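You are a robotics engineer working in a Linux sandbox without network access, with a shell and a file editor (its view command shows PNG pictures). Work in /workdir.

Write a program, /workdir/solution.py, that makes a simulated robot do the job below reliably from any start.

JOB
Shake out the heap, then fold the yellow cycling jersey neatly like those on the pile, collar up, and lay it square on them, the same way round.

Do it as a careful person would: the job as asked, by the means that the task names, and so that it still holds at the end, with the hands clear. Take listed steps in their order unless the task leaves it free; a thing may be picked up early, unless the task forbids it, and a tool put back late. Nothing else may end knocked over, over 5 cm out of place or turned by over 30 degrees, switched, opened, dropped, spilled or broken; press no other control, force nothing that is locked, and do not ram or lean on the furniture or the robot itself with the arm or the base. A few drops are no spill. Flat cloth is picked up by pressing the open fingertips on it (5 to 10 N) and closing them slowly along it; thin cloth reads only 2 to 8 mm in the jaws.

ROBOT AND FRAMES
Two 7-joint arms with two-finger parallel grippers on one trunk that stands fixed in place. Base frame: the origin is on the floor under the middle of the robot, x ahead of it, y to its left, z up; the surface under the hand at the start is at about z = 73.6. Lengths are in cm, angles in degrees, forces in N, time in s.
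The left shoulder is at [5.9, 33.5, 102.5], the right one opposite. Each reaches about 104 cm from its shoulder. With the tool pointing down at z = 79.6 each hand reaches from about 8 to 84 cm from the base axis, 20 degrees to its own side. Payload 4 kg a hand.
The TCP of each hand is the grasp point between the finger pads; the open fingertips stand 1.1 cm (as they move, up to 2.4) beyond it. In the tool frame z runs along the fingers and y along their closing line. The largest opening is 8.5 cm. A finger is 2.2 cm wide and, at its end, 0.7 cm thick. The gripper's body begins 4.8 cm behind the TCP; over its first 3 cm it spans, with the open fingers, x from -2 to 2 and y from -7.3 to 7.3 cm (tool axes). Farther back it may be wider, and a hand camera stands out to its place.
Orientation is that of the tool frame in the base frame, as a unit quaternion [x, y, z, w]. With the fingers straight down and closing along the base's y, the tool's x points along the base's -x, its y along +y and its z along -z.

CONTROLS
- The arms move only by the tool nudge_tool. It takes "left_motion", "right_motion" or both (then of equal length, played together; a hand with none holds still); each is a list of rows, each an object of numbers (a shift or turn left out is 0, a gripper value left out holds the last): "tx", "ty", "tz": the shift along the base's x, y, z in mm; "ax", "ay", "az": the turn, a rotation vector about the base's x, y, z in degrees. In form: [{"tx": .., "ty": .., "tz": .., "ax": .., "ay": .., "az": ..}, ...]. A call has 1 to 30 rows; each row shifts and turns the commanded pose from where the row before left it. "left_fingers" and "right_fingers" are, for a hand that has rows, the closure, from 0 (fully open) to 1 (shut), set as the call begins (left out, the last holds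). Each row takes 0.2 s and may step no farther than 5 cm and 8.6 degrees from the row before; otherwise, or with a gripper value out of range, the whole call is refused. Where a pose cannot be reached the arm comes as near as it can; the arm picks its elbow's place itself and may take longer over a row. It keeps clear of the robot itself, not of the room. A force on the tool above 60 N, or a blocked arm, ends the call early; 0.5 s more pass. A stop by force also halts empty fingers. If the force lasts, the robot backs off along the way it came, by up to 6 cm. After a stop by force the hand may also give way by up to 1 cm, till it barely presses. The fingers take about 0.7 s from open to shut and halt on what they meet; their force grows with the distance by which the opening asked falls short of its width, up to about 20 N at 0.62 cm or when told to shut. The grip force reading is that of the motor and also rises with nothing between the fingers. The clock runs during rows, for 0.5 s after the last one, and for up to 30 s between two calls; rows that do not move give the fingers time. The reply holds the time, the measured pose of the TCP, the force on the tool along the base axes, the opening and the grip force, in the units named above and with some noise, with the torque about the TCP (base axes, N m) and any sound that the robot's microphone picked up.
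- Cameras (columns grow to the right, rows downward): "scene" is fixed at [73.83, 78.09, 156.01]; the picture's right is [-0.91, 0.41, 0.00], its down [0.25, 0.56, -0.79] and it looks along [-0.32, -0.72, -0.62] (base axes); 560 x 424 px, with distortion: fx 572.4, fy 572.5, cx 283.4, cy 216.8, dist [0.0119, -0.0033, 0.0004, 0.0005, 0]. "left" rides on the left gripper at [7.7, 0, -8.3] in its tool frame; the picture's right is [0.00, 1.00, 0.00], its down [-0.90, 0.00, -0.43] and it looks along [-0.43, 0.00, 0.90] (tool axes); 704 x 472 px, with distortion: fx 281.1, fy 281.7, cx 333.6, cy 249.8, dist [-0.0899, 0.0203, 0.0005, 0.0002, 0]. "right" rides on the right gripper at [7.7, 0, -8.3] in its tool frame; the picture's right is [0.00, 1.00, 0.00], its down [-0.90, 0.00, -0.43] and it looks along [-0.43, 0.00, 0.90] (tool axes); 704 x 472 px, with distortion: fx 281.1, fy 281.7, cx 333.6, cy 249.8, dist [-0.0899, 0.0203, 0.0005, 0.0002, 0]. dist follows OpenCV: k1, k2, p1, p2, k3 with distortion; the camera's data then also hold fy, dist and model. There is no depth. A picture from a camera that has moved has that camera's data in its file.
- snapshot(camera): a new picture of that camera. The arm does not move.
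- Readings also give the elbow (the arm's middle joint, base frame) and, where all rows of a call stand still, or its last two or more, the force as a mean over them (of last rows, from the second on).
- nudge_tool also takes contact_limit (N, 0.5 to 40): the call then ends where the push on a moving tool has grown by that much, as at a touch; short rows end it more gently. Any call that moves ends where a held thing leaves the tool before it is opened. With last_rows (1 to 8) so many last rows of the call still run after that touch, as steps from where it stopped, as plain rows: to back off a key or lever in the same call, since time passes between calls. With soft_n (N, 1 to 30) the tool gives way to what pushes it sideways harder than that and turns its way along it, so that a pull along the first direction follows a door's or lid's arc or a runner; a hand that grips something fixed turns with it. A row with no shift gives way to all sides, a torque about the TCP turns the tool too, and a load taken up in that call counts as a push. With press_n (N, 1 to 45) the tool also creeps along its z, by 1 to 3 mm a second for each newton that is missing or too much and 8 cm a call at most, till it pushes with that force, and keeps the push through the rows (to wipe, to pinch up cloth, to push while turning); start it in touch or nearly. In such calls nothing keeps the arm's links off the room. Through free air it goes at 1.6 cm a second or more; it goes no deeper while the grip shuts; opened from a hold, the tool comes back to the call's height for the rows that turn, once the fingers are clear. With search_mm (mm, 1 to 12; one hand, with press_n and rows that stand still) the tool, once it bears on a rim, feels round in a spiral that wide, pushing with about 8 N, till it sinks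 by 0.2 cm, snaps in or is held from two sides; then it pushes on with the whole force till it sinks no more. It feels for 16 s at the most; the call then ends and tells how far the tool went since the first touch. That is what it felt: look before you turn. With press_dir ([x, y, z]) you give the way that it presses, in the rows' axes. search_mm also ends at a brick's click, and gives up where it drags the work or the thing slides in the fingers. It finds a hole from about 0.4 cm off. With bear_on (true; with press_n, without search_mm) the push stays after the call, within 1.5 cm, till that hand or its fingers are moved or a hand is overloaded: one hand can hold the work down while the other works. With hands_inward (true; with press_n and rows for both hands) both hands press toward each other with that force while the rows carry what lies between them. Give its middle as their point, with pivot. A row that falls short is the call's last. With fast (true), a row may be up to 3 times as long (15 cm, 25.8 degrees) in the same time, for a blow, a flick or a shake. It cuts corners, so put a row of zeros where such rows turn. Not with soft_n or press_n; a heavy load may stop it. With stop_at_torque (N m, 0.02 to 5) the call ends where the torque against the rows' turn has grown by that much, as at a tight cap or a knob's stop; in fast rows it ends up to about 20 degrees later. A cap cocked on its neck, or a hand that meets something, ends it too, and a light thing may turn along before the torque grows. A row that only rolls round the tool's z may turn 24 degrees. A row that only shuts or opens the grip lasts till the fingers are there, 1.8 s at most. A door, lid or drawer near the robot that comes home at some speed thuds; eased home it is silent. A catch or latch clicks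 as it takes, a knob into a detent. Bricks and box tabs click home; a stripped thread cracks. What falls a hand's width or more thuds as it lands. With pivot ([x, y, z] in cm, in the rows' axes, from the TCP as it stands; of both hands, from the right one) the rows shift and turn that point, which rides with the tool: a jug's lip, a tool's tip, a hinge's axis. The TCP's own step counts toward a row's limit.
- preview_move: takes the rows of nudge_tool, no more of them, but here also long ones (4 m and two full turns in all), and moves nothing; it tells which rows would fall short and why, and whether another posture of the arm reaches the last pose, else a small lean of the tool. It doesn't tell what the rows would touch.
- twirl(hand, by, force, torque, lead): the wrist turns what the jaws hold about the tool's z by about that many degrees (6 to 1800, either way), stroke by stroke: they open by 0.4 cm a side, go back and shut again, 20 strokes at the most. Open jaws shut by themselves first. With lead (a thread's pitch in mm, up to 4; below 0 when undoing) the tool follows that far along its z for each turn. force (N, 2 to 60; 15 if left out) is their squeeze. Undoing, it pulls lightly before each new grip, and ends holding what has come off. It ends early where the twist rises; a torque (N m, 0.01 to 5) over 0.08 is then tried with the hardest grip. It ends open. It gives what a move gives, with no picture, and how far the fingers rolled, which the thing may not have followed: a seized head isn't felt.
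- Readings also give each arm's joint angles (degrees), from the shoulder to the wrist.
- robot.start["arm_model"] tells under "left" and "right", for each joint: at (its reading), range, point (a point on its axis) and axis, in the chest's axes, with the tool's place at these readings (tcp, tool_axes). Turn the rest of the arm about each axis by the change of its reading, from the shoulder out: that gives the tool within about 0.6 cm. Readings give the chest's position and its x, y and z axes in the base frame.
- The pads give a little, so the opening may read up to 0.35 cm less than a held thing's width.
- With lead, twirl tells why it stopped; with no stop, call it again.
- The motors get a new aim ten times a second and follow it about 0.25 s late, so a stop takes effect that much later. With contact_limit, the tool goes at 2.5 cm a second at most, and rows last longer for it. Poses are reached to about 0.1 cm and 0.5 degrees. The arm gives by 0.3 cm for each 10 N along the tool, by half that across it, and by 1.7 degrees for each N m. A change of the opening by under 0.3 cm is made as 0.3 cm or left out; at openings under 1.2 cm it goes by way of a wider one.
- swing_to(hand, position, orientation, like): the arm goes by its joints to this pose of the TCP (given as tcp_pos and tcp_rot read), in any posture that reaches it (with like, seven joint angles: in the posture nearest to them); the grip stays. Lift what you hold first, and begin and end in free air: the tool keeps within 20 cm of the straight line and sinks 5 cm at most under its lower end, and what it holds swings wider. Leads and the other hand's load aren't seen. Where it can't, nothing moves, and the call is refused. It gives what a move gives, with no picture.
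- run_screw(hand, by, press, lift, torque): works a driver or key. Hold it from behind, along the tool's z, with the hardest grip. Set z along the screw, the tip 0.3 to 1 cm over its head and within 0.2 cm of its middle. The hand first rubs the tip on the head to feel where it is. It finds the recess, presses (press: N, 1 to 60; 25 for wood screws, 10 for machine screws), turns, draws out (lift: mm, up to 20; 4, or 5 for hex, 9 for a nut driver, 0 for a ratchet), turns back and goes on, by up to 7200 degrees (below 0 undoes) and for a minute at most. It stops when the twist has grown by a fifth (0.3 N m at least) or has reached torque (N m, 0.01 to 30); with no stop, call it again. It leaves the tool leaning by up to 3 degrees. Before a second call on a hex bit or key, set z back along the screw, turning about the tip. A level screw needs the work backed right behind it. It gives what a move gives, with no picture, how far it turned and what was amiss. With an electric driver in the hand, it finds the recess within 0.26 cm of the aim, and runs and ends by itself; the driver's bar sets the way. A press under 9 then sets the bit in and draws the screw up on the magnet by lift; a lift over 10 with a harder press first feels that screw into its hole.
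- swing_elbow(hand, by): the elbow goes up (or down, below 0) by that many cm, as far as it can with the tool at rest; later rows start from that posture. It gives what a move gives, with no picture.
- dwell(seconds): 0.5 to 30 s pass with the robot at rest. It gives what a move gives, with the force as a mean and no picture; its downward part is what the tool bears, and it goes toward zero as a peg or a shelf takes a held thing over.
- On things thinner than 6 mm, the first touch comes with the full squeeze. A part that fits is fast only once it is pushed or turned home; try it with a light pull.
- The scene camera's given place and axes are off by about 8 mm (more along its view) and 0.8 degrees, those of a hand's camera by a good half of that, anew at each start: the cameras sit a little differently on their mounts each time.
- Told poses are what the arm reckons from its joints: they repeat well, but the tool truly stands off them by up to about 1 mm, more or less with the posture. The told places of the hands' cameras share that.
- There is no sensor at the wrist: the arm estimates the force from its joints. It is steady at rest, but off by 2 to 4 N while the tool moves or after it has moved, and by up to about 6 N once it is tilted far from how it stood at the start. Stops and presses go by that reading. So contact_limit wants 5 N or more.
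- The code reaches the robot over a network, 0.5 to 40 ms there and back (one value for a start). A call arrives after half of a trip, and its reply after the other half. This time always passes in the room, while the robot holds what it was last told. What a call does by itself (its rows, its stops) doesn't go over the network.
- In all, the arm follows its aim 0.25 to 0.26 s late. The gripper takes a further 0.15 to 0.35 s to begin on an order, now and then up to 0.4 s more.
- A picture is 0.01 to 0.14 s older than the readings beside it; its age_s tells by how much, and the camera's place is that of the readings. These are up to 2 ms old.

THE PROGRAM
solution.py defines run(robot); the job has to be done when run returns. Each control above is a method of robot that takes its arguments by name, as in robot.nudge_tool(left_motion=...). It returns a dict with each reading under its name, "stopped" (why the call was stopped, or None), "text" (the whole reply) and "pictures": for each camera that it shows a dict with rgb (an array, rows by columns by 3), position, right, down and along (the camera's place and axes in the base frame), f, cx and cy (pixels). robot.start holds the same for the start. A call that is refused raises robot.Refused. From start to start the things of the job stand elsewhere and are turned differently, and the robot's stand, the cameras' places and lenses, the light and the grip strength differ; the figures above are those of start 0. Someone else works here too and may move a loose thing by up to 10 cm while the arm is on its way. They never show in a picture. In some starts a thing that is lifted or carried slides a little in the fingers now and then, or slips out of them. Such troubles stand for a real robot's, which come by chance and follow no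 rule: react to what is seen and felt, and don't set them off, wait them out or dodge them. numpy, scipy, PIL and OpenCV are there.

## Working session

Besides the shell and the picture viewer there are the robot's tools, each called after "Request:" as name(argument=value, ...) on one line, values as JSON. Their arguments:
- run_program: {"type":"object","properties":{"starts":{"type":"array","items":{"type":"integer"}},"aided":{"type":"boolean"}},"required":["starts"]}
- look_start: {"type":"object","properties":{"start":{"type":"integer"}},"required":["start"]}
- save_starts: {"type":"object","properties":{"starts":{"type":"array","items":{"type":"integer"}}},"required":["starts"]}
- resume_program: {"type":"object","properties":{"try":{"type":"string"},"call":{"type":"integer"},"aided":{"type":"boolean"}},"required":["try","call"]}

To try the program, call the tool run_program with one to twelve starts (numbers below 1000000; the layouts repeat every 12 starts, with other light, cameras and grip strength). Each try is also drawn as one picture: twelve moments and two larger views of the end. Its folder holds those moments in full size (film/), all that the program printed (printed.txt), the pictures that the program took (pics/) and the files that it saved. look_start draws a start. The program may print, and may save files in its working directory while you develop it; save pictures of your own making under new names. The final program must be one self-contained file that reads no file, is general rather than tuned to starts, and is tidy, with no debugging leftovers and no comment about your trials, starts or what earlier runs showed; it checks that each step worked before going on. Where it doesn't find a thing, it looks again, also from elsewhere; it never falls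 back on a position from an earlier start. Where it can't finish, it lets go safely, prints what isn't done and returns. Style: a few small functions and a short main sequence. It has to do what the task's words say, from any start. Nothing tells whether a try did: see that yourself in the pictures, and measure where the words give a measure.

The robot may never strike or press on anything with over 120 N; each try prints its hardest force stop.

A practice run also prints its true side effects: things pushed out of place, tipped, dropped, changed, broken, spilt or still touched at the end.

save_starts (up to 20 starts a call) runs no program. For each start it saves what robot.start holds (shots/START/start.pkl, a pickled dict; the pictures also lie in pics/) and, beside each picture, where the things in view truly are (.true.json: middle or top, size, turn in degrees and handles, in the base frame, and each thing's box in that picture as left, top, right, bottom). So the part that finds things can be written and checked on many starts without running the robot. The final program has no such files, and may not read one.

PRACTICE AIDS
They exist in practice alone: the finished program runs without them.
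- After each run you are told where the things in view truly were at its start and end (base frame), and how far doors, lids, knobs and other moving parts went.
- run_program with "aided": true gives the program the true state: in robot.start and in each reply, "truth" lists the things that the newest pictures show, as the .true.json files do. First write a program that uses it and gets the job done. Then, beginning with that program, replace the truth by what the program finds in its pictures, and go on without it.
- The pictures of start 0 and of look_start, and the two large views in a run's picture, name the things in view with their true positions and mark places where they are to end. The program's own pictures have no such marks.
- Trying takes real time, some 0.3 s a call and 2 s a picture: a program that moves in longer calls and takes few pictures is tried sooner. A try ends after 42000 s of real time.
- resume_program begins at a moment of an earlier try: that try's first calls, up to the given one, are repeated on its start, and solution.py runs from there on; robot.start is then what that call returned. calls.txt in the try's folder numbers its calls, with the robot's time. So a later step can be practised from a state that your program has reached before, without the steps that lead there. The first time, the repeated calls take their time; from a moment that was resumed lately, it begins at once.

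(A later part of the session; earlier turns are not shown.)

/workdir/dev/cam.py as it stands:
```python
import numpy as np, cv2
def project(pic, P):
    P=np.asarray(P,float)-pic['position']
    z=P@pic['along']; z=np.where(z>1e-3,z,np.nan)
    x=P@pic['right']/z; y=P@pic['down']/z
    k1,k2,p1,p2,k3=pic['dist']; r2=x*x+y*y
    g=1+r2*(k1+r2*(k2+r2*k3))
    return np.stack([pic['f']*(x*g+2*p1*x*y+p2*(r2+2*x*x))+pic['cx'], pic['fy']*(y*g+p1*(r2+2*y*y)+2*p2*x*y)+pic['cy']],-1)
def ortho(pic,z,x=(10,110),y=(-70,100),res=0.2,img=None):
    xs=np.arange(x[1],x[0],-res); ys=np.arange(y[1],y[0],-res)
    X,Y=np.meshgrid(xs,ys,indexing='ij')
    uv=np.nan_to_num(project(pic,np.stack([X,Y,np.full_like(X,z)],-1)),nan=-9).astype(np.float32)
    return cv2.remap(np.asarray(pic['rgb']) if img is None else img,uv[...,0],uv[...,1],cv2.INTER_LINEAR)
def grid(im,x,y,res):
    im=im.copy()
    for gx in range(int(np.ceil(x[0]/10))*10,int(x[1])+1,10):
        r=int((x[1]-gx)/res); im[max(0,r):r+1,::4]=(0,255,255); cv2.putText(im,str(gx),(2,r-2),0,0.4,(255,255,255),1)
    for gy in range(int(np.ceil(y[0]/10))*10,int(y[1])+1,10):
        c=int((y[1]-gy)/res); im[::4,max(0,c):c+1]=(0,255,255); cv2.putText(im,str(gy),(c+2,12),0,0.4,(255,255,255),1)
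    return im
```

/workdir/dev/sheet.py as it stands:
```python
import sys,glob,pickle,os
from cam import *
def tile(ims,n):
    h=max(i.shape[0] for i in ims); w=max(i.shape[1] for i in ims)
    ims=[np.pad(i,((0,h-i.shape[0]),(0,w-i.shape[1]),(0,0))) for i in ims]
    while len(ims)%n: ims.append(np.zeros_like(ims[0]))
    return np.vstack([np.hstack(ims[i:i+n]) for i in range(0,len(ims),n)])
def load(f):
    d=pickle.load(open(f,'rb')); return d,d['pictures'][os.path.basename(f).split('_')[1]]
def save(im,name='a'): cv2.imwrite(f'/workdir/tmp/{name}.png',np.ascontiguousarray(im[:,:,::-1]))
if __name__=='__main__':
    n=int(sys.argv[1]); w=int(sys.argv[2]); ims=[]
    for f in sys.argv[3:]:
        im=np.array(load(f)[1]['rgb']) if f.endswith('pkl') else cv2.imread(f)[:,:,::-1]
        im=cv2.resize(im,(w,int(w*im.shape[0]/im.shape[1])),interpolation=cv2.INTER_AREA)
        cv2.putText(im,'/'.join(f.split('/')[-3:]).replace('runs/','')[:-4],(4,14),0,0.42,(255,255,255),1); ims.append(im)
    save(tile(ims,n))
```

```bash
cd /workdir/dev; cat p6_*.py p7_*.py p8_*.py; cat hook.py
```

```text
# ---------------------------------------------------------------- shaking out and spreading

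def work_place(scene):
    """Where the jersey is to lie for folding, beside the pile: the collar's middle, x toward the hem."""
    pile = scene.edge.local(MAP[box_mask(scene.pile, scene.size)])[:, 1]
    ahead = scene.edge.local([scene.edge.origin[0] + 20, 0])[1]
    across = scene.side * max((scene.side * pile).max() + 1.2 * scene.size[1] + 4, scene.side * ahead)
    places = (Frame(scene.edge.world([along, across]), scene.edge.angle) for along in range(3, 60))
    shoulders = [shoulder[:2] for shoulder in SHOULDER.values()]
    return next(place for place in places if cdist(place.world([[2, 10], [2, -10]]), shoulders).min() > NEAREST_WORK)


def hanging_stops(scene, start, end, length, extra, early):
    """(Place, share of the turn, height) to lift cloth of that length, shake it and trail it along end's x.

    `early` is the share of the way to the place of shaking that is made before the cloth hangs free.
    """
    run = length + extra
    top = scene.edge.world(np.maximum(scene.edge.local(end.world([-run, 0])), [8, -np.inf]))
    rise = ((early / 5, 0.4 * length), (early, length), (1, length + 8))
    lay = ((run, length + 3), (run - 14, length - 4), ((run - 14) / 2, (length - 3) / 2), (2, 3.2), (0.8, 2), (0, 1.2))
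    return ([(start + share * (top - start), share, height) for share, height in rise]
            + [(end.world([-left, 0]), 1, height) for left, height in lay])


def hang_and_lay(scene, way, sight, span=None, **options):
    """Pinch, lift, shake, trail the jersey onto the table and let go; returns where the pinched places end."""
    if not pinch(scene, way, sight, **options):
        return None
    arms, stations = scene.arms, way.stations
    carry(arms, stations[1:4])
    if span:
        outer = HANDS[int(scene.side < 0)]
        gain = pull_taut(arms, outer, span)
        stations = [{**station, **shifted({outer: station[outer]}, gain)} for station in stations]
    shake(arms, way.hands)
    carry(arms, stations[4:])
    let_go(arms, way.hands)
    scene.jersey_at = np.mean([hold.path[-4][0][:2] for hold in way.holds.values()], 0)
    return [stations[-1][hand][0][:2] for hand in way.hands]


def draw_out(scene, sight, at, inward, **options):
    """Shake the jersey by one place and trail it along the table toward the pile, which brings its far ends out."""
    place = work_place(scene)
    end = Frame(place.world([17, -17 * scene.side]), place.angle - 90 * scene.side)
    turn = wrap(end.angle - bearing(inward), 180)
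    path = [(np.r_[point, scene.height + height], share * turn, 0)
            for point, share, height in hanging_stops(scene, at[:2], end, 2.3 * scene.size[0], 15, 0.1)]
    return hang_and_lay(scene, plan([grip(at, bearing(inward) + 90, path, 0.2)]), sight, hover=17, **options)


def inside(tip):
    return tip.at + 2.5 * tip.inward


def draw_out_by(scene, sight, tip):
    return draw_out(scene, sight, np.r_[inside(tip), scene.height], tip.inward)


def two_hand_way(scene, points, closings, end, length, opening=4.5, period=180):
    """Carry two points to either side of the frame `end`, trailing along its x; period 360 puts the first on its left."""
    middle = Frame((points[0] + points[1]) / 2, 0)
    turn = wrap(end.angle + 90 - bearing(points[0] - points[1]), period)
    grips = []
    for point, closing in zip(points, closings):
        path = [(np.r_[Frame(at, share * turn).world(middle.local(point)), scene.height + height], share * turn, 0)
                for at, share, height in hanging_stops(scene, middle.origin, end, length, 8, 0.5)]
        grips.append(grip(np.r_[point, scene.height], closing, path, 0.2))
    return plan(grips, opening)


def apart(tips):
    return norm(tips[0].at - tips[1].at)


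def trail_by(scene, sight, tips, end, length, span):
    """Shake the jersey by two tips, drawn apart to at most `span` widths of the pile, and trail it to the frame `end`."""
    points, closings = [inside(tip) for tip in tips], [bearing(tip.inward) + 90 for tip in tips]
    return hang_and_lay(scene, two_hand_way(scene, points, closings, end, length), sight, span * scene.size[1])


def open_out(scene, sight, tips, span):
    """Shake the jersey by two tips and trail it toward the robot."""
    place, room = work_place(scene), max(apart(tips) / 2 - scene.size[1], 0)
    end = Frame(place.world([5, scene.side * room]), place.angle + 180)
    return trail_by(scene, sight, tips, end, 1.55 * scene.size[0], span)


def hem_place(scene):
    """Where the hem is let go so that the collar lies at the work place, and the length that hangs from it."""
    place, length = work_place(scene), 2.1 * scene.size[0] - 3
    return Frame(place.world([length, 0]), place.angle), length


def lay_by_hem(scene, sight, hem):
    """Shake the jersey by its hem corners and trail it away from the robot."""
    ring = hem.local(outline(sight.mask))
    points = hem.world([[-2.2, rim(ring, 1, side, -2.2) - side * 2.6] for side in (1, -1)])
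    way = two_hand_way(scene, points, [hem.angle + 90] * 2, *hem_place(scene), opening=3.0, period=360)
    return hang_and_lay(scene, way, sight, least=0.18)


def lies_flat(scene, sight, hem):
    """Whether the whole body lies spread out, from the collar to both corners of the hem."""
    body, ring, length = measure_body(sight.mask, hem.angle)
    trunk = box_mask(Frame(body.world([-0.42 * length, 0]), body.angle), [0.84 * length, 1.45 * scene.size[1]], -2)
    middle = box_mask(Frame(body.world([-0.48 * length, 0]), body.angle), [0.96 * length, scene.size[1]], -2)
    end, waist = (rim(ring, 1, 1, along) - rim(ring, 1, -1, along) for along in (-2, -0.4 * length))
    return (area((trunk | middle) & ~sight.mask) < 3 and abs(length - 2.1 * scene.size[0]) < 3
            and 1.55 * scene.size[1] < waist < end + 3.2
            and abs(ring[ring[:, 0] > -length / 2, 1]).max() < 0.95 * scene.size[1])


def lies_ready(scene, hem):
    """Whether the hem lies where it should for folding."""
    place = work_place(scene)
    return abs(wrap(hem.angle - place.angle)) < 20 and norm(hem.origin - place.world([2 * scene.size[0], 0])) < 8


def corner_tip(tips, frame, side):
    """The tip that lies farthest toward -x and that side of a frame."""
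    return max(tips, key=lambda tip: frame.local(tip.at) @ [-0.5, side])


def next_pair(scene, sight, tips, last, held):
    """By what to shake with both hands, and its two tips, after a shake that was let go at `held`.

    The two ends are mostly a sleeve and a hem corner, and below them the other sleeve hangs lowest. Where the other
    hem corner hung there instead, a straight edge leads to it, which is taken once the jersey shows its back.
    """
    if last == "one end":
        return "both ends", max(combinations(tips, 2), key=apart)
    lines = (Frame(held[0], bearing(held[1] - held[0]) + turn) for turn in (90, -90))
    line = min(lines, key=lambda line: line.local(scene.jersey_at)[0])
    if last in ("hem", "edge"):
        return "low corners", [corner_tip(tips, line, side) for side in (1, -1)]
    lowest = corner_tip(tips, line, 0)
    near, far = (min(tips, key=lambda tip: norm(tip.at - point) - 0.8 * apart((tip, lowest)))
                 for point in sorted(held, key=lambda point: norm(point - lowest.at)))
    if sight.emblem is None and apart((lowest, near)) > 1.1 * scene.size[1] and is_straight(sight.mask, lowest.at, near.at):
        return "edge", (lowest, near)
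    return "sleeves", (lowest, far)


def first_tip(scene, sight, tips):
    """Where to take the jersey when nothing is known of it: a near corner, the far end of a long shape, or a limb."""
    if tips and area(sight.mask) > 1.6 * scene.size.prod():
        return corner_tip(tips, scene.edge, -scene.side)
    if tips and np.ptp(MAP[sight.mask] @ scene.edge.axes[1]) > 1.4 * scene.size[0]:
        return max(tips, key=lambda tip: scene.side * tip.at @ scene.edge.axes[1])
    return find_limb(sight.mask, scene.is_clear(MAP))


def shake_again(scene, sight, hem, flat, done, held):
    """Shake the jersey by what the shakes so far have brought out; returns by what, and where that now lies."""
    tips = [tip for part in blobs(sight.mask & scene.is_clear(MAP), 50) for tip in find_tips(part, 5)]
    if tips and flat and sight.emblem is not None:
        return "one end", draw_out_by(scene, sight, corner_tip(tips, hem, scene.side))
    if flat or hem and len(done) > 1 and done[-1] != "hem" and abs(wrap(hem.angle - scene.edge.angle)) < 60:
        return "hem", lay_by_hem(scene, sight, hem)
    if len(tips) > 1 and 0 < len(done) < 7:
        by, pair = next_pair(scene, sight, tips, done[-1], held)
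        if by == "edge":
            return by, trail_by(scene, sight, pair, *hem_place(scene), span=1.6)
        if apart(pair) > (1.8 if by == "both ends" else 0.8) * scene.size[0]:
            return by, open_out(scene, sight, pair, span=2.3 if by == "sleeves" else 2.55)
    return "one end", draw_out_by(scene, sight, first_tip(scene, sight, tips))


def spread(scene):
    """Shake the jersey out until it lies flat on its front beside the pile, the collar nearest."""
    done, held, missed = [], None, False
    while not scene.arms.is_late():
        sight = scene.look()
        hem = find_hem(sight.mask, 1.6 * scene.size[1])
        flat = done[-1:] == ["hem"] and hem and lies_flat(scene, sight, hem)
        if flat and sight.emblem is None and lies_ready(scene, hem):
            return sight
        by, places = shake_again(scene, sight, hem, flat, done, held)
        if places:
            done, held = [by] if by == "one end" else done + [by], places
        elif missed:
            done = []
        missed = not places
    raise Setback("the jersey would not lie flat")


# ---------------------------------------------------------------- folding

def fold_grip(scene, at, toward, run, tilt, arc, slant=0.0):
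    """A grip on an edge that folds it over, that far along the bearing `toward`; the jaws close `slant` off it."""
    path = []
    for share in np.linspace(0, 1, 7)[1:]:
        back, up = run / 2 * direction(180 * share)
        place = np.r_[at + (run / 2 - back) * direction(toward), scene.height + arc * up + 2.25 * np.sqrt(share)]
        path.append((place, -2 * slant * share, -tilt * share ** (2 if slant else 1) * direction(toward)))
    return grip(np.r_[at, scene.height], toward + slant, path, hinge=direction(toward + 90))


def take_hold(scene, sight, choose, **options):
    """Pinch the jersey in the way that choose makes of a sight; after a miss, look anew and bite deeper."""
    for deeper in (0, 0.3, 0.7, 1.2):
        way = choose(sight, deeper)
        if pinch(scene, way, sight, **options):
            return way
        sight = scene.look()
    raise Setback("the jersey could not be pinched")


def side_way(scene, side, creased, sight, deeper):
    """Hem corner and sleeve of one side, each with one finger on the table, go over onto the back."""
    body, ring, length = measure_body(sight.mask, scene.edge.angle, creased)
    width = scene.size[1] + sum(scene.size[1] / 2 - abs(rim(ring, 1, other, -length / 2)) for other in creased)

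    def edge_grip(along, spare):
        out = min(abs(rim(ring, 1, side, along)) - 0.45, 1.05 * scene.size[1]) - deeper
        run = max(2 * (out - spare) - width, 2)
        return fold_grip(scene, body.world([along, side * out]), body.angle - 90 * side, run, tilt=50, arc=0.67)

    corner = rim(ring, 0, 1, side * 0.65 * scene.size[1]) - max(body.origin[0] - FARTHEST_WORK, 0)
    hem, sleeve = edge_grip(corner - 2.2, 1.55), edge_grip(-0.73 * length, 1.9)
    way = plan([hem, sleeve], 4.0)
    lean = next(slope(way.stations[0][hand][1]) for hand in HANDS if way.holds[hand] is sleeve)
    return plan([hem, edge_grip(-0.73 * length, 1.45 + 0.03 * max(lean - 10, 0))], 4.0)


def crease_error(scene, sight, creased):
    """How far the creased sides stray from the width of the pile."""
    _, ring, length = measure_body(sight.mask, scene.edge.angle, creased)
    return max(abs(side * rim(ring, 1, side, along) - scene.size[1] / 2)
               for side in creased for along in np.linspace(-3, 6 - length, 30))


def fold_sides(scene, sight):
    """Fold both sides, sleeves and all, onto the back."""
    creased = []
    for side in (1, -1):
        way = take_hold(scene, sight, partial(side_way, scene, side, creased))
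        carry(scene.arms, way.stations[1:], step=3)
        let_go(scene.arms, HANDS, 2.5)
        creased.append(side)
        sight = scene.look()
        if crease_error(scene, sight, creased) > CREASE_LIMIT:
            raise Setback("a side is not folded straight")
    return sight


def half_way(scene, sight, deeper):
    """Both shoulders go over onto the hem."""
    body, ring, length = measure_body(sight.mask, scene.edge.angle, (1, -1))
    grips = []
    for side in (1, -1):
        across = rim(ring, 1, side, 6 - length) - side * 1.7
        along = rim(ring, 0, -1, across) + 2.0 + deeper
        run = -length - 2 * along - 1.5 + 0.4 * side * scene.side
        grips.append(fold_grip(scene, body.world([along, across]), body.angle, run, tilt=30, arc=0.4, slant=-25 * side))
    return plan(grips, 3.6)


def packet_errors(scene, sight):
    """How far the folded jersey is off the pile's size, how far anything sticks out, and how far off its emblem is."""
    packet, size = fit_rectangle(sight.mask, scene.edge.angle)
    emblem = np.inf if sight.emblem is None else norm(packet.local(sight.emblem) - scene.pile.local(scene.emblem[:2]))
    return np.array([abs(size - scene.size - [0.9, 0.4]).max(), sticks_out(sight.mask), emblem])


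def fold_in_half(scene, sight):
    """Fold the collar end over onto the hem, which brings collar and emblem to the top."""
    way = take_hold(scene, sight, partial(half_way, scene), thickness=0.9, least=0.19)
    carry(scene.arms, way.stations[1:], step=3.5)
    stroke_over(scene.arms, 4.5 * scene.edge.axes[0])
    let_go(scene.arms, HANDS, 2.5)
    scene.jersey_at = scene.jersey_at + scene.size[0] / 2 * scene.edge.axes[0]
    sight = scene.look(1.2)
    if (packet_errors(scene, sight) > PACKET_LIMITS).any():
        raise Setback("the folded jersey is not neat")
    return sight


# ---------------------------------------------------------------- onto the pile

def stack_path(scene, packet, held, reach, side):
    """The way of a place on the folded jersey that lifts the length `reach` behind it and trails it onto the pile."""
    turn, top = wrap(scene.pile.angle - packet.angle), scene.emblem[2] + 0.8
    lift = [(np.r_[packet.world(held - [back * reach, 0]), level + up * reach], 0, [lean, -side * STACK_DIP] @ packet.axes)
            for back, up, level, lean in ((0.33, 0.42, scene.height, 0), (0.5, 0.85, scene.height, 25), (0.7, 1.3, top, 25))]
    lay = [(np.r_[scene.pile.world(held - [back * reach - 0.3, 0]), top + up * reach], turn,
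            [25 * min(up, 1), -side * max(38 - 70 * up, STACK_DIP)] @ scene.pile.axes)
           for back, up in ((1.15, 1.3), (1.15, 1.1), (0.85, 0.83), (0.55, 0.56), (0.25, 0.28), (0, 0.05))]
    return lift + lay


def stack_way(scene, sight, deeper):
    """The folded jersey is taken by both sides of its collar end. A hand that leans holds it farther back and goes lower."""
    packet, size = fit_rectangle(sight.mask, scene.edge.angle)
    ring, along, grips = packet.local(outline(sight.mask)), size[0] / 2 - 5, []
    if sight.emblem is not None:
        along = min(along, packet.local(sight.emblem)[0] + 12.3)
    for side in (1, -1):
        at = np.array([along, rim(ring, 1, side, along) - side * (1.8 + deeper)])
        path = stack_path(scene, packet, at - [0, 0.3 * side], size[0] / 2 + along, side)
        grips.append(grip(np.r_[packet.world(at), scene.height], packet.angle - 90 * side, path,
                          dip=STACK_DIP, hinge=packet.axes[0]))
    way = plan(grips, 5 + 2 * deeper)
    for hand, station in product(HANDS, way.stations[2:-1]):
        lean = way.stations[0][hand][1].apply(UP)[:2] @ packet.axes[0]
        station.update(shifted({hand: station[hand]}, -4.5 * max(lean - 0.15, 0) * UP))
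    return way


def pile_errors(scene):
    """How far the top stands out over the pile, is larger than it, has parts sticking out, and has its emblem astray."""
    view, pile = scene.view_pile(1.5)
    emblem = find_print(view.ink, pile)
    if emblem is None:
        return np.full(4, np.inf)
    ring = scene.pile.local(outline(pile))
    return np.array([(abs(ring) - scene.size / 2).max(), (np.ptp(ring, axis=0) - scene.size).max(),
                     sticks_out(pile), norm(emblem - scene.emblem[:2])])


def stack(scene, sight):
    """Lay the folded jersey square on the pile."""
    if not scene.measure_pile():
        raise Setback("the top of the pile is not to be seen")
    way = take_hold(scene, sight, partial(stack_way, scene), thickness=1.0, least=0.35)
    carry(scene.arms, way.stations[1:2], step=2.5)
    carry(scene.arms, way.stations[2:5], step=3.5)
    scene.jersey_at = scene.pile.origin
    carry(scene.arms, way.stations[5:], step=2.5)
    let_go(scene.arms, HANDS, 3)
    if (pile_errors(scene) > PILE_LIMITS).any():
        raise Setback("the jersey does not lie square on the pile")


# ---------------------------------------------------------------- after a setback

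def put_down(scene):
    """Lift whatever the hands still hold, lower it onto the work place, and let go."""
    arms = scene.arms
    start = arms.shifted([hand for hand in HANDS if arms.is_shut(hand)] or HANDS)
    held = [start[hand][0] for hand in start if arms.holds(hand)]
    if held:
        scene.jersey_at = work_place(scene).world([17, 0])
        across, lowest = scene.jersey_at - np.mean(held, 0)[:2], min(position[2] for position, _ in start.values())
        arms.follow([shifted(start, np.r_[share * across, scene.height + height - lowest])
                     for share, height in ((0.2, 42), (1, 42), (1, 9))])
    let_go(arms, list(start), FULL_OPENING)


def take_off_pile(scene):
    """Pull the jersey off the pile if it was laid there or hides the pile's emblem."""
    laid = norm(scene.jersey_at - scene.pile.origin) < 1
    for share in (0, 0.6, 1):
        view, cloth = scene.view_pile(0)
        if not cloth.any() or not laid and find_emblem(view, scene.emblem[:2]) is not None:
            return
        spot = scene.pile.world(share * unit(scene.pile.local(MAP[cloth]).mean(0)) * (scene.size / 2 - 3))
        if draw_out(scene, None, np.r_[spot, scene.emblem[2]], scene.edge.axes[0], thickness=2):
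            return


def clear_hands(arms):
    arms.follow([arms.shifted(HANDS)], opening=FULL_OPENING)
    arms.travel(parked())


# ---------------------------------------------------------------- the job

def fold_and_stack(scene):
    again = False
    while not scene.arms.is_late():
        try:
            if again:
                take_off_pile(scene)
            sight = spread(scene)
            sight = fold_sides(scene, sight)
            sight = fold_in_half(scene, sight)
            return stack(scene, sight)
        except Setback as setback:
            print("Setback:", setback)
            put_down(scene)
            again = True
    raise Unfinished("every attempt had a setback")


def run(robot):
    scene = Scene(Arms(robot))
    try:
        scene.survey()
        fold_and_stack(scene)
        print("The jersey is folded and lies on the pile.")
    except (Unfinished, Setback, robot.Refused) as reason:
        print("Not done: the jersey does not lie neatly folded on the pile;", reason)
    with suppress(Setback):
        clear_hands(scene.arms)


# ---- development hooks
import time as _time, pickle as _pickle, traceback as _tb
_T0=_time.time(); _SC=[]; _P=[]
def log(*a):
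    with open('log.txt','a') as f: print(*a,file=f)
def _things(r):
    t=r.get('truth'); return (t['things'] if isinstance(t,dict) else t) or []
def _state(sc):
    return {k:(('F',v.origin,v.angle) if isinstance(v,Frame) else ('B',np.packbits(v)) if isinstance(v,np.ndarray) and v.dtype==bool else v) for k,v in vars(sc).items() if k!='arms'}
class _Proxy:
    def __init__(s,robot): s.r=robot; s.start=robot.start; s.Refused=robot.Refused; s.n=0
    def __getattr__(s,name):
        def f(**kw):
            try: r=getattr(s.r,name)(**kw)
            except s.Refused as e: log('  REFUSED',name,kw.get('hand'),np.round(kw.get('position',0)),str(e)[:160]); raise
            s.n+=1
            if name=='snapshot':
                c=kw['camera']
                _pickle.dump({**r,'pictures':{c:r['pictures'][c]},'scene':_state(_SC[-1]) if _SC else None},open(f'snap{s.n:03d}_{c}_.pkl','wb'))
                log(f'  #{s.n} snap {c}',*[(t['own_corners'],t['neck'],t['lies_open'],t['top_z']) for t in _things(r) if 'own_corners' in t])
            else:
                log(f"  #{s.n} [{_time.time()-_T0:.0f}s t={r.get('time_s')}] {name}",{k:(len(v) if 'motion' in k else v) for k,v in kw.items() if k not in('position','orientation','like','press_dir')},'STOP '+r['stopped'][:110] if r.get('stopped') else '',*[f"\n      {h}: {r[h+'_tcp_pos']} w={r[h+'_gripper_width']} F={r[h+'_ft_force']} q={np.round(r[h+'_joint angles']).astype(int).tolist()}" for h in HANDS if h+'_motion' in kw or kw.get('hand')==h])
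            return r
        return f
def _wrap(name):
    f=globals()[name]
    def g(*a,**k):
        log('>',name,f'(after #{_P[0].n})')
        try: r=f(*a,**k)
        except Exception as e: log('! ',name,repr(e)[:200]); raise
        if name=='plan': log('   cost',round(r.cost),{h:np.round(x.at[:2],1).tolist() for h,x in r.holds.items()})
        if 'error' in name or name in('lies_flat','left_behind'): log('   =',name,np.round(r*1.0,1))
        return r
    globals()[name]=g
for _n in 'free_sleeves plan draw_out open_out lay_by_hem spread side_way fold_in_half stack put_down take_off_pile crease_error packet_errors pile_errors lies_flat left_behind pull_taut stack_way'.split():
    if _n in globals(): _wrap(_n)
_init=Scene.__init__
def _i(s,*a): _init(s,*a); _SC.append(s)
Scene.__init__=_i
_run=run
def peek(arms,cams=('scene','left','right')):
    for c in cams:
        r=_P[0].r.snapshot(camera=c); _P[0].n+=1
        cv2.imwrite(f'peek{_P[0].n:03d}_{c}.jpg',np.asarray(r['pictures'][c]['rgb'],np.uint8)[:,:,::-1])
    log(f'  #{_P[0].n} peek',*[(t['own_corners'],t['neck'],t['lies_open'],t['top_z']) for t in _things(r) if 'own_corners' in t])
_hm=has_moved
def has_moved(*a):
    r=_hm(*a)
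    if r: log('MOVED')
    return r and not VAR.get('ignore_moves')
VAR={}
def run(robot):
    if 'variant' in globals(): VAR.update(variant(robot)); log('VAR',VAR)
    _P.append(_Proxy(robot))
    try:
        _run(_P[0])
        if 'after' in globals(): after(_SC[-1])
    except Exception: log(_tb.format_exc()); print(_tb.format_exc().splitlines()[-1])
```

```bash
cd /workdir/dev; sed -i 's/run = -length - 2 \* along - 1.5 + 0.4 \* side \* scene.side/run = -length - 2 * along - 2.1 + 0.3 * side * scene.side/' p7_fold.py; grep -n "run = -length" p7_fold.py
cat > final.sh <<'E'
#!/bin/bash
cd /workdir/dev; python3 - <<'P'
import glob
s=''.join(open(f).read() for f in sorted(glob.glob('p[0-9]_*.py')))
open('../solution.py','w').write(s.rstrip()+'\n')
P
python3 -c "exec(open('/workdir/solution.py').read())"; wc -l ../solution.py
E
chmod +x final.sh; ./final.sh
python3 - <<'P'
import ast,re,collections
s=open('/workdir/solution.py').read(); t=ast.parse(s)
names=set()
for n in ast.walk(t):
    if isinstance(n,(ast.FunctionDef,ast.ClassDef)): names.add(n.name)
    if isinstance(n,(ast.Import,ast.ImportFrom)):
        for a in n.names: names.add(a.asname or a.name)
for n in t.body:
    if isinstance(n,ast.Assign):
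        for x in ast.walk(n.targets[0]):
            if isinstance(x,ast.Name): names.add(x.id)
for n in sorted(names):
    if len(re.findall(r'\b'+n+r'\b',s))<2: print('unused',n)
for f in ast.walk(t):
    if isinstance(f,ast.FunctionDef):
        st={x.id for x in ast.walk(f) if isinstance(x,ast.Name) and isinstance(x.ctx,ast.Store)}|{a.arg for a in f.args.args}
        ld={x.id for x in ast.walk(f) if isinstance(x,ast.Name) and isinstance(x.ctx,ast.Load)}
        if st-ld-{'_','self'}: print(f.name,st-ld)
print(max(len(l) for l in s.splitlines()))
P
cat t38.py | head -40; cat cmp.py
```

```text
68:        run = -length - 2 * along - 2.1 + 0.3 * side * scene.side
1236 ../solution.py
132
"""dry run on a stored run's pictures"""
import sys; a=sys.argv[1:]; sys.argv=['x',str(int(a[1])%12)]
exec(open('fake.py').read().split("d=f'../runs/010")[0].replace("if n=='plan': report(r)","if n=='plan': print('   cost',round(r.cost))"))
fs=sorted(glob.glob(f'../runs/{a[0]}_start{a[1]}/snap*')); fs=[f for f in fs if int(a[2])-1<=int(os.path.basename(f)[4:7])<=int(a[3])]
sc=scene_of(fs[0]); sc.arms=Arms(R(fs)); _sa=lib.shake_again
def sa(*x): r=_sa(*x); print('BY',r[0]); return r
lib.shake_again=sa; lib.has_moved=lambda sc,si,h,at: sc.arms.picture(h) and False
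fold_and_stack(sc); print('ok')
"""cmp.py RUN start[:k|:p] ...: fine top view in the pile's frame, with the pile's true outline (blue) and 2.5 cm round it (red)"""
from lib import *
import re
ims=[]; K=int(os.environ.get('K',13))
for a in sys.argv[2:]:
    s,k=(a+':-1').split(':')[:2]; d=f'../runs/{sys.argv[1]}_start{s}'
    if k=='p': m=re.search(r'> stack .*?#(\d+) snap (\w+)',open(d+'/log.txt').read(),re.S); f=f'{d}/snap{int(m[1]):03d}_{m[2]}_.pkl'
    else: f=pile_snap(d,int(k))
    sc=scene_of(f); p=lp(f); u=np.arange(16,-16,-1/K); G=sc.pile.world(np.stack(np.meshgrid(u,u,indexing='ij'),-1))
    P=project(p,np.dstack([G,np.full(G.shape[:2],sc.emblem[2]+(-.3 if k=='p' else 2.3))]),sc.mounts[p.hand]).astype(np.float32)
    im=cv2.remap(p.rgb,P,None,cv2.INTER_CUBIC)
    for m,c in ((0,(0,0,255)),(2.5,(255,0,0))): cv2.rectangle(im,(int((16-10.75-m)*K),int((16-12.2-m)*K)),(int((16+10.75+m)*K),int((16+12.2+m)*K)),c,1)
    ims.append(label(im,a)); print(a,sc.size.round(1),[m.round(2).tolist()[2::4] for m in sc.mounts.values()])
save(tile(ims,4))
```

```bash
cd /workdir/dev; timeout 500 python3 t38.py 023 40 41 190 2>&1 | tail -5; head -20 lib.py; tail -20 ../solution.py; cp ../solution.py /workdir/dev/final_a.py
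```

```text
stack_way
   cost 76
pile_errors
  = [2.  2.5 0.4 2.4]
ok
import os,glob,pickle,json,sys,time
for f in sorted(glob.glob('/workdir/dev/p[0-9]_*.py')): exec(compile(open(f).read(),f,'exec'))
from sheet import tile,save
def lp(f):
    d=pickle.load(open(f,'rb')); h=os.path.basename(f).split('_')[1]
    return take_picture(d,h)
def truth(s):
    import data
    return data.start(s%12)[1:]
def px(p): p=np.asarray(p); return np.stack([(115-p[...,1])/CELL,(115-p[...,0])/CELL],-1).round().astype(np.int32)
def show(v,*masks):
    im=np.uint8(np.clip(v.rgb,0,255)*np.where(v.seen,1,.3)[...,None]).copy()
    for m,c in zip(masks or (v.cloth,),((255,0,0),(0,0,255),(0,255,255),(255,255,255))):
        cv2.drawContours(im,cv2.findContours(np.uint8(m),cv2.RETR_LIST,1)[0],-1,c,1)
    return im
def crop(im,x,y): a=px([x[1],y[1]]); b=px([x[0],y[0]]); return im[max(a[1],0):b[1],max(a[0],0):b[0]].copy()
def label(im,t): cv2.putText(im,str(t),(3,13),0,0.45,(255,255,255),1); return im
Z6=np.zeros(6)
_fj=Scene.find_jersey
def _fj2(s,p,a):
            sight = fold_sides(scene, sight)
            sight = fold_in_half(scene, sight)
            return stack(scene, sight)
        except Setback as setback:
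            print("Setback:", setback)
            put_down(scene)
            again = True
    raise Unfinished("every attempt had a setback")


def run(robot):
    scene = Scene(Arms(robot))
    try:
        scene.survey()
        fold_and_stack(scene)
        print("The jersey is folded and lies on the pile.")
    except (Unfinished, Setback, robot.Refused) as reason:
        print("Not done: the jersey does not lie neatly folded on the pile;", reason)
    with suppress(Setback):
        clear_hands(scene.arms)
```

Request:
run_program(starts=[52,53,54,55,56,57,58,59,60,61,62,63])

```text
start 52: the program ran to its end; ended at 455 s after 186 calls; force stops 0; side effects: none; picture: runs/025_start52/film.png
truly, at the start (base frame, cm): yellow cycling jersey middle [58.0, 5.3, 76.9], its own corners (two of the hem, then the upper outer ends) [[62.9, 1.0, 73.5], [56.4, 3.4, 73.5], [54.3, 15.2, 73.5], [60.4, 9.2, 73.4]], the middle of its top edge [59.3, 7.7, 81.0], 17% lying open; folded yellow jersey middle [54.5, -20.7, 76.5], turned -89.0 degrees; folded yellow jersey middle [55.4, -20.8, 74.4], turned -91.0 degrees
truly, at the end (base frame, cm): yellow cycling jersey middle [53.6, -20.9, 78.8], its own corners (two of the hem, then the upper outer ends) [[66.2, -16.3, 79.3], [65.2, -24.0, 78.6], [52.3, -28.3, 78.7], [49.1, -14.2, 78.4]], the middle of its top edge [64.1, -19.9, 78.1], 27% lying open
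The jersey is folded and lies on the pile.

start 53: the program ran to its end; ended at 411 s after 170 calls; force stops 0; side effects: none; picture: runs/025_start53/film.png
truly, at the start (base frame, cm): yellow cycling jersey middle [53.8, 15.2, 78.2], its own corners (two of the hem, then the upper outer ends) [[58.3, 10.5, 74.8], [52.0, 13.5, 74.8], [50.9, 25.4, 74.8], [56.5, 18.8, 74.8]], the middle of its top edge [55.3, 17.5, 82.3], 17% lying open; folded yellow jersey middle [48.3, -15.5, 77.8], turned -98.0 degrees; folded yellow jersey middle [49.3, -15.9, 75.7], turned -100.0 degrees
truly, at the end (base frame, cm): yellow cycling jersey middle [46.9, -14.8, 80.3], its own corners (two of the hem, then the upper outer ends) [[60.7, -13.7, 79.9], [57.8, -20.1, 80.1], [43.8, -16.5, 79.3], [46.2, -8.2, 79.7]], the middle of its top edge [56.9, -15.6, 80.4], 27% lying open
The jersey is folded and lies on the pile.

start 54: the program ran to its end; ended at 918 s after 382 calls; force stops 0; side effects: none; picture: runs/025_start54/film.png
truly, at the start (base frame, cm): yellow cycling jersey middle [55.8, 7.6, 77.2], its own corners (two of the hem, then the upper outer ends) [[56.9, 1.2, 73.8], [53.4, 7.1, 73.8], [59.1, 17.7, 73.8], [60.1, 9.1, 73.8]], the middle of its top edge [58.2, 8.7, 81.3], 17% lying open; folded yellow jersey middle [54.1, -21.9, 76.8], turned -107.0 degrees; folded yellow jersey middle [55.0, -22.4, 74.7], turned -109.0 degrees
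truly, at the end (base frame, cm): yellow cycling jersey middle [52.9, -22.1, 79.3], its own corners (two of the hem, then the upper outer ends) [[64.9, -24.0, 78.5], [63.2, -28.0, 79.6], [50.6, -25.5, 79.1], [52.7, -13.5, 79.1]], the middle of its top edge [63.3, -24.3, 80.0], 25% lying open
Setback: the jersey does not lie square on the pile
The jersey is folded and lies on the pile.

start 55: the program ran to its end; ended at 450 s after 190 calls; force stops 0; side effects: none; picture: runs/025_start55/film.png
truly, at the start (base frame, cm): yellow cycling jersey middle [55.6, -24.4, 78.4], its own corners (two of the hem, then the upper outer ends) [[59.9, -29.3, 75.0], [53.8, -26.1, 75.0], [53.2, -14.1, 75.0], [58.5, -20.9, 75.0]], the middle of its top edge [57.2, -22.2, 82.5], 17% lying open; folded yellow jersey middle [44.7, -49.1, 78.0], turned -99.0 degrees; folded yellow jersey middle [45.7, -49.3, 75.9], turned -102.0 degrees
truly, at the end (base frame, cm): yellow cycling jersey middle [43.3, -49.3, 80.4], its own corners (two of the hem, then the upper outer ends) [[58.0, -44.0, 80.4], [54.5, -52.4, 80.2], [41.3, -55.8, 79.9], [37.8, -40.2, 80.0]], the middle of its top edge [53.3, -49.3, 80.1], 28% lying open
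The jersey is folded and lies on the pile.

start 56: the program ran to its end; ended at 443 s after 184 calls; force stops 0; side effects: none; picture: runs/025_start56/film.png
truly, at the start (base frame, cm): yellow cycling jersey middle [55.3, 1.6, 76.5], its own corners (two of the hem, then the upper outer ends) [[59.4, -3.4, 73.2], [53.4, 0.1, 73.2], [53.1, 12.0, 73.2], [58.2, 5.1, 73.1]], the middle of its top edge [56.8, 3.8, 80.6], 17% lying open; folded yellow jersey middle [43.0, -25.5, 76.1], turned -94.0 degrees; folded yellow jersey middle [44.0, -25.0, 74.0], turned -97.0 degrees
truly, at the end (base frame, cm): yellow cycling jersey middle [41.9, -25.2, 78.5], its own corners (two of the hem, then the upper outer ends) [[55.1, -22.6, 78.3], [53.4, -30.0, 78.7], [39.8, -27.2, 78.1], [39.0, -16.0, 78.1]], the middle of its top edge [52.4, -26.6, 77.9], 28% lying open
The jersey is folded and lies on the pile.

start 57: the program ran to its end; ended at 444 s after 188 calls; force stops 0; side effects: none; picture: runs/025_start57/film.png
truly, at the start (base frame, cm): yellow cycling jersey middle [54.8, -1.1, 78.4], its own corners (two of the hem, then the upper outer ends) [[57.1, -7.2, 75.1], [52.5, -2.0, 75.1], [56.0, 9.4, 75.1], [58.7, 1.3, 75.0]], the middle of its top edge [57.0, 0.4, 82.5], 17% lying open; folded yellow jersey middle [46.4, -30.0, 78.0], turned -101.0 degrees; folded yellow jersey middle [47.4, -30.4, 76.0], turned -103.0 degrees
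truly, at the end (base frame, cm): yellow cycling jersey middle [45.1, -29.8, 80.4], its own corners (two of the hem, then the upper outer ends) [[59.1, -28.5, 80.0], [56.3, -38.0, 80.2], [40.7, -34.9, 80.0], [42.0, -19.6, 80.1]], the middle of its top edge [55.3, -32.9, 79.7], 29% lying open
The jersey is folded and lies on the pile.

start 58: the program ran to its end; ended at 435 s after 186 calls; force stops 0; side effects: none; picture: runs/025_start58/film.png
truly, at the start (base frame, cm): yellow cycling jersey middle [53.2, -7.3, 76.9], its own corners (two of the hem, then the upper outer ends) [[56.6, -12.8, 73.5], [51.1, -8.5, 73.5], [52.6, 3.3, 73.5], [56.7, -4.3, 73.5]], the middle of its top edge [55.1, -5.4, 81.0], 17% lying open; folded yellow jersey middle [42.4, -32.1, 76.5], turned -99.0 degrees; folded yellow jersey middle [43.3, -32.5, 74.4], turned -102.0 degrees
truly, at the end (base frame, cm): yellow cycling jersey middle [41.3, -32.5, 78.8], its own corners (two of the hem, then the upper outer ends) [[54.5, -28.9, 78.8], [53.2, -36.9, 78.5], [38.1, -38.9, 78.4], [39.3, -24.4, 78.7]], the middle of its top edge [51.4, -34.1, 78.1], 28% lying open
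The jersey is folded and lies on the pile.

start 59: the program ran to its end; ended at 448 s after 186 calls; force stops 0; side effects: none; picture: runs/025_start59/film.png
truly, at the start (base frame, cm): yellow cycling jersey middle [54.0, -13.8, 78.5], its own corners (two of the hem, then the upper outer ends) [[56.6, -19.7, 75.1], [51.8, -14.7, 75.1], [54.8, -3.2, 75.1], [57.8, -11.2, 75.1]], the middle of its top edge [56.2, -12.1, 82.6], 17% lying open; folded yellow jersey middle [46.3, -38.0, 78.1], turned -94.0 degrees; folded yellow jersey middle [47.2, -37.7, 76.0], turned -97.0 degrees
truly, at the end (base frame, cm): yellow cycling jersey middle [45.2, -38.1, 80.4], its own corners (two of the hem, then the upper outer ends) [[59.1, -35.5, 80.7], [56.3, -43.4, 80.1], [42.9, -41.5, 79.6], [41.5, -28.7, 80.1]], the middle of its top edge [55.5, -39.0, 79.7], 27% lying open
The jersey is folded and lies on the pile.

start 60: the program ran to its end; ended at 454 s after 189 calls; force stops 0; side effects: none; picture: runs/025_start60/film.png
truly, at the start (base frame, cm): yellow cycling jersey middle [53.4, 10.8, 77.1], its own corners (two of the hem, then the upper outer ends) [[54.0, 4.3, 73.7], [50.9, 10.6, 73.7], [57.4, 20.7, 73.7], [57.8, 12.1, 73.7]], the middle of its top edge [55.9, 11.7, 81.2], 17% lying open; folded yellow jersey middle [50.5, -21.5, 76.7], turned -86.0 degrees; folded yellow jersey middle [51.4, -20.9, 74.6], turned -89.0 degrees
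truly, at the end (base frame, cm): yellow cycling jersey middle [49.6, -21.9, 79.0], its own corners (two of the hem, then the upper outer ends) [[61.8, -16.7, 78.7], [61.6, -25.4, 79.1], [45.2, -26.1, 78.2], [47.7, -13.8, 78.6]], the middle of its top edge [60.0, -22.0, 78.3], 28% lying open
The jersey is folded and lies on the pile.

start 61: the program ran to its end; ended at 440 s after 187 calls; force stops 0; side effects: none; picture: runs/025_start61/film.png
truly, at the start (base frame, cm): yellow cycling jersey middle [60.5, 2.0, 77.5], its own corners (two of the hem, then the upper outer ends) [[65.4, -2.2, 74.2], [58.9, 0.1, 74.2], [56.5, 11.9, 74.2], [62.8, 5.9, 74.1]], the middle of its top edge [61.7, 4.4, 81.6], 17% lying open; folded yellow jersey middle [49.8, -29.1, 77.1], turned -90.0 degrees; folded yellow jersey middle [50.7, -29.0, 75.0], turned -92.0 degrees
truly, at the end (base frame, cm): yellow cycling jersey middle [48.4, -29.5, 79.5], its own corners (two of the hem, then the upper outer ends) [[61.8, -24.9, 79.7], [59.3, -33.8, 79.5], [47.8, -35.6, 79.4], [44.4, -21.2, 79.1]], the middle of its top edge [58.5, -29.7, 78.8], 28% lying open
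The jersey is folded and lies on the pile.

start 62: the program ran to its end; ended at 472 s after 194 calls; force stops 0; side effects: none; picture: runs/025_start62/film.png
truly, at the start (base frame, cm): yellow cycling jersey middle [65.1, -15.5, 77.4], its own corners (two of the hem, then the upper outer ends) [[67.7, -21.4, 74.1], [62.8, -16.5, 74.1], [65.7, -4.9, 74.1], [68.8, -12.9, 74.0]], the middle of its top edge [67.2, -13.8, 81.6], 17% lying open; folded yellow jersey middle [62.6, -40.8, 77.1], turned -95.0 degrees; folded yellow jersey middle [63.5, -40.5, 75.0], turned -98.0 degrees
truly, at the end (base frame, cm): yellow cycling jersey middle [61.8, -40.8, 79.4], its own corners (two of the hem, then the upper outer ends) [[74.4, -37.2, 78.9], [71.9, -48.2, 79.3], [58.4, -44.7, 78.7], [58.7, -29.7, 78.8]], the middle of its top edge [72.5, -42.1, 78.8], 28% lying open
The jersey is folded and lies on the pile.

start 63: the program ran to its end; ended at 482 s after 193 calls; force stops 0; side effects: none; picture: runs/025_start63/film.png
truly, at the start (base frame, cm): yellow cycling jersey middle [62.7, 18.5, 77.7], its own corners (two of the hem, then the upper outer ends) [[66.5, 13.2, 74.4], [60.7, 17.1, 74.4], [61.2, 29.0, 74.4], [65.9, 21.8, 74.3]], the middle of its top edge [64.4, 20.6, 81.8], 17% lying open; folded yellow jersey middle [48.0, -8.3, 77.3], turned -94.0 degrees; folded yellow jersey middle [48.9, -8.3, 75.2], turned -96.0 degrees
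truly, at the end (base frame, cm): yellow cycling jersey middle [46.8, -7.9, 79.8], its own corners (two of the hem, then the upper outer ends) [[59.5, -5.5, 79.0], [58.0, -12.6, 79.9], [43.2, -13.8, 79.3], [44.3, 2.3, 80.4]], the middle of its top edge [57.3, -9.8, 79.9], 26% lying open
The jersey is folded and lies on the pile.
```

```bash
cd /workdir/runs; ls 025_start52 025_start52/film; ls 025_start52/pics | tail -12; cat 025_start52/pics/$(ls 025_start52/pics | grep json | tail -1); tail -12 025_start52/calls.txt
```

```text
025_start52:
calls.txt
film
film.png
pics
printed.txt
solution.py

025_start52/film:
00_0s.png
01_22s.png
02_50s.png
03_73s.png
04_110s.png
05_133s.png
06_169s.png
07_207s.png
08_268s.png
09_319s.png
10_401s.png
11_455s.png
196_left.json
196_left.png
197_right.json
197_right.png
201_right.json
201_right.png
204_left.json
204_left.png
205_right.json
205_right.png
221_right.json
221_right.png
{"position": [54.48, -20.84, 115.28], "right": [0.2548, -0.967, 0.002], "down": [-0.9279, -0.2439, 0.2819], "along": [-0.2722, -0.0737, -0.9594], "f": 281.1, "cx": 333.6, "cy": 249.8, "fy": 281.7, "dist": [-0.0899, 0.0203, 0.0005, 0.0002, 0], "model": "radial", "age_s": 0.052}175 422.8 s nudge_tool
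176 424.9 s dwell
177 429.9 s nudge_tool
178 433.2 s nudge_tool
179 435.9 s nudge_tool
180 437.2 s nudge_tool
181 439.3 s dwell
182 444.6 s swing_to
183 449.8 s swing_to
184 449.8 s snapshot
185 451.6 s nudge_tool
186 455.2 s swing_to
```

View /workdir/runs/025_start52/film.png

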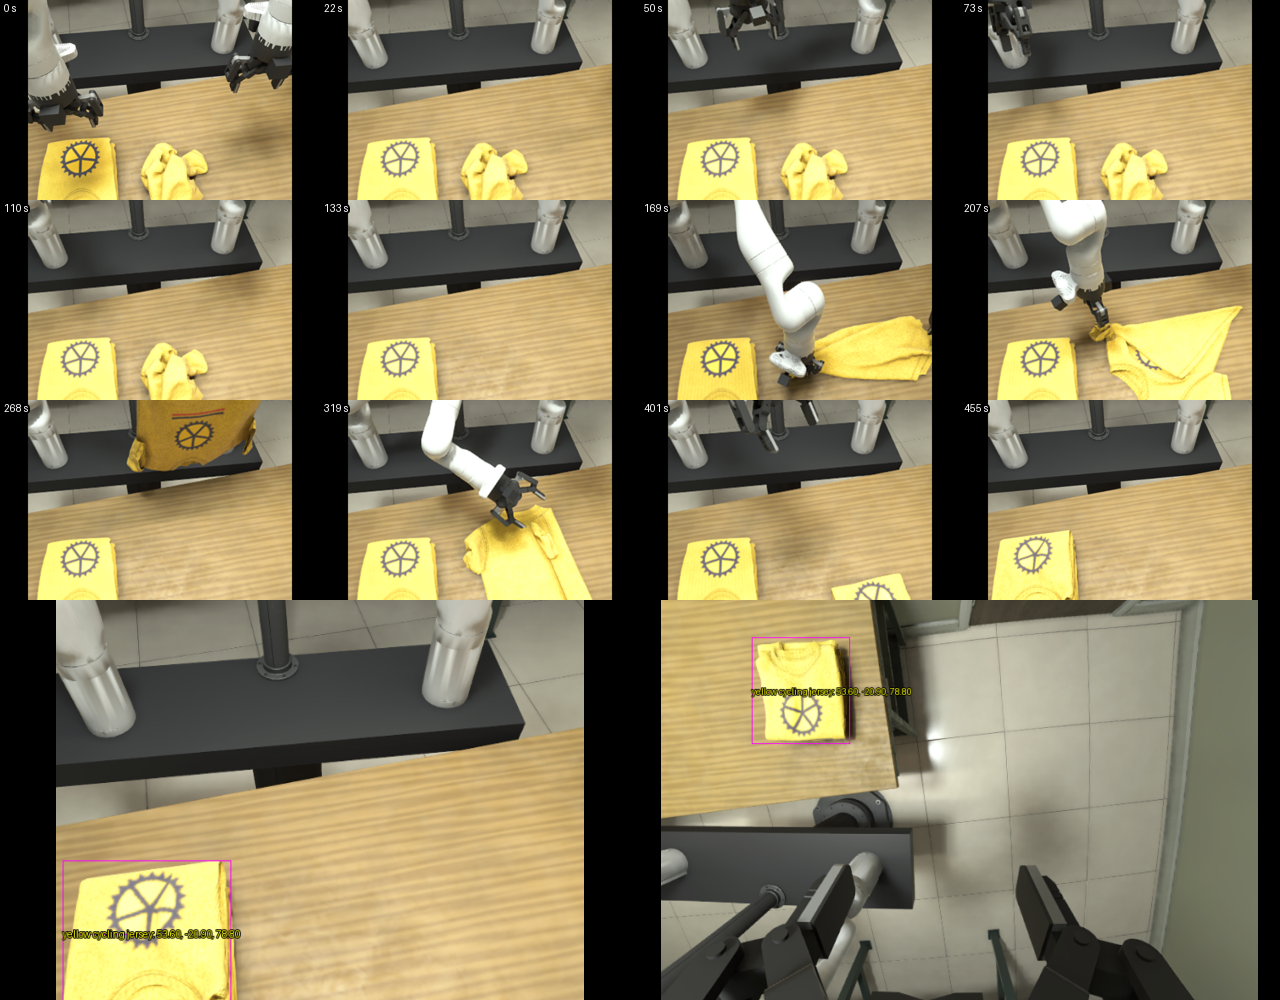

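```bash
cd /workdir/dev; ls ../runs/025_start52/pics | grep png | tr '\n' ' '; grep -c snapshot ../runs/025_start52/calls.txt; cat sheet.py; sed -n 20,60p lib.py
```

```text
000_left.png 000_right.png 000_scene.png 005_left.png 006_right.png 017_left.png 020_left.png 022_left.png 025_left.png 027_left.png 030_left.png 034_right.png 037_right.png 039_right.png 042_right.png 044_right.png 047_right.png 048_right.png 054_left.png 055_right.png 059_left.png 075_left.png 076_right.png 080_left.png 081_right.png 099_left.png 100_right.png 104_left.png 105_right.png 122_left.png 123_right.png 127_left.png 128_right.png 142_left.png 143_right.png 147_left.png 148_right.png 159_left.png 160_right.png 163_left.png 164_right.png 178_left.png 179_right.png 182_left.png 183_right.png 196_left.png 197_right.png 201_right.png 204_left.png 205_right.png 221_right.png 48
import sys,glob,pickle,os
from cam import *
def tile(ims,n):
    h=max(i.shape[0] for i in ims); w=max(i.shape[1] for i in ims)
    ims=[np.pad(i,((0,h-i.shape[0]),(0,w-i.shape[1]),(0,0))) for i in ims]
    while len(ims)%n: ims.append(np.zeros_like(ims[0]))
    return np.vstack([np.hstack(ims[i:i+n]) for i in range(0,len(ims),n)])
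def load(f):
    d=pickle.load(open(f,'rb')); return d,d['pictures'][os.path.basename(f).split('_')[1]]
def save(im,name='a'): cv2.imwrite(f'/workdir/tmp/{name}.png',np.ascontiguousarray(im[:,:,::-1]))
if __name__=='__main__':
    n=int(sys.argv[1]); w=int(sys.argv[2]); ims=[]
    for f in sys.argv[3:]:
        im=np.array(load(f)[1]['rgb']) if f.endswith('pkl') else cv2.imread(f)[:,:,::-1]
        im=cv2.resize(im,(w,int(w*im.shape[0]/im.shape[1])),interpolation=cv2.INTER_AREA)
        cv2.putText(im,'/'.join(f.split('/')[-3:]).replace('runs/','')[:-4],(4,14),0,0.42,(255,255,255),1); ims.append(im)
    save(tile(ims,n))
def _fj2(s,p,a):
    r=_fj(s,p,a)
    if r: r.views=[s.view(q,a) for q in p]
    return r
def _memo(f):
    C={}
    def g(p,h,m):
        k=(id(p),h,m.tobytes())
        if k not in C:
            if len(C)>6: C.clear()
            C[k]=(p,f(p,h,m))
        return C[k][1]
    return g
top_view=_memo(top_view); Scene.find_jersey=_fj2
def scene_of(f):
    sc=Scene(None); sc.side=1
    for k,v in pickle.load(open(f,'rb'))['scene'].items():
        if isinstance(v,tuple) and isinstance(v[0],str): v=Frame(v[1],v[2]) if v[0]=='F' else np.unpackbits(v[1]).reshape(MAP.shape[:2])>0
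        if k=="mounts": v={h:np.r_[m,0][:7] for h,m in v.items()}
        setattr(sc,k,v)
    return sc

def pile_snap(d,k=0):
    import re
    m=re.findall(r'> pile_errors.*?#(\d+) snap (\w+)',open(d+'/log.txt').read(),re.S)
    return f'{d}/snap{int(m[k][0]):03d}_{m[k][1]}_.pkl' if m else None
```

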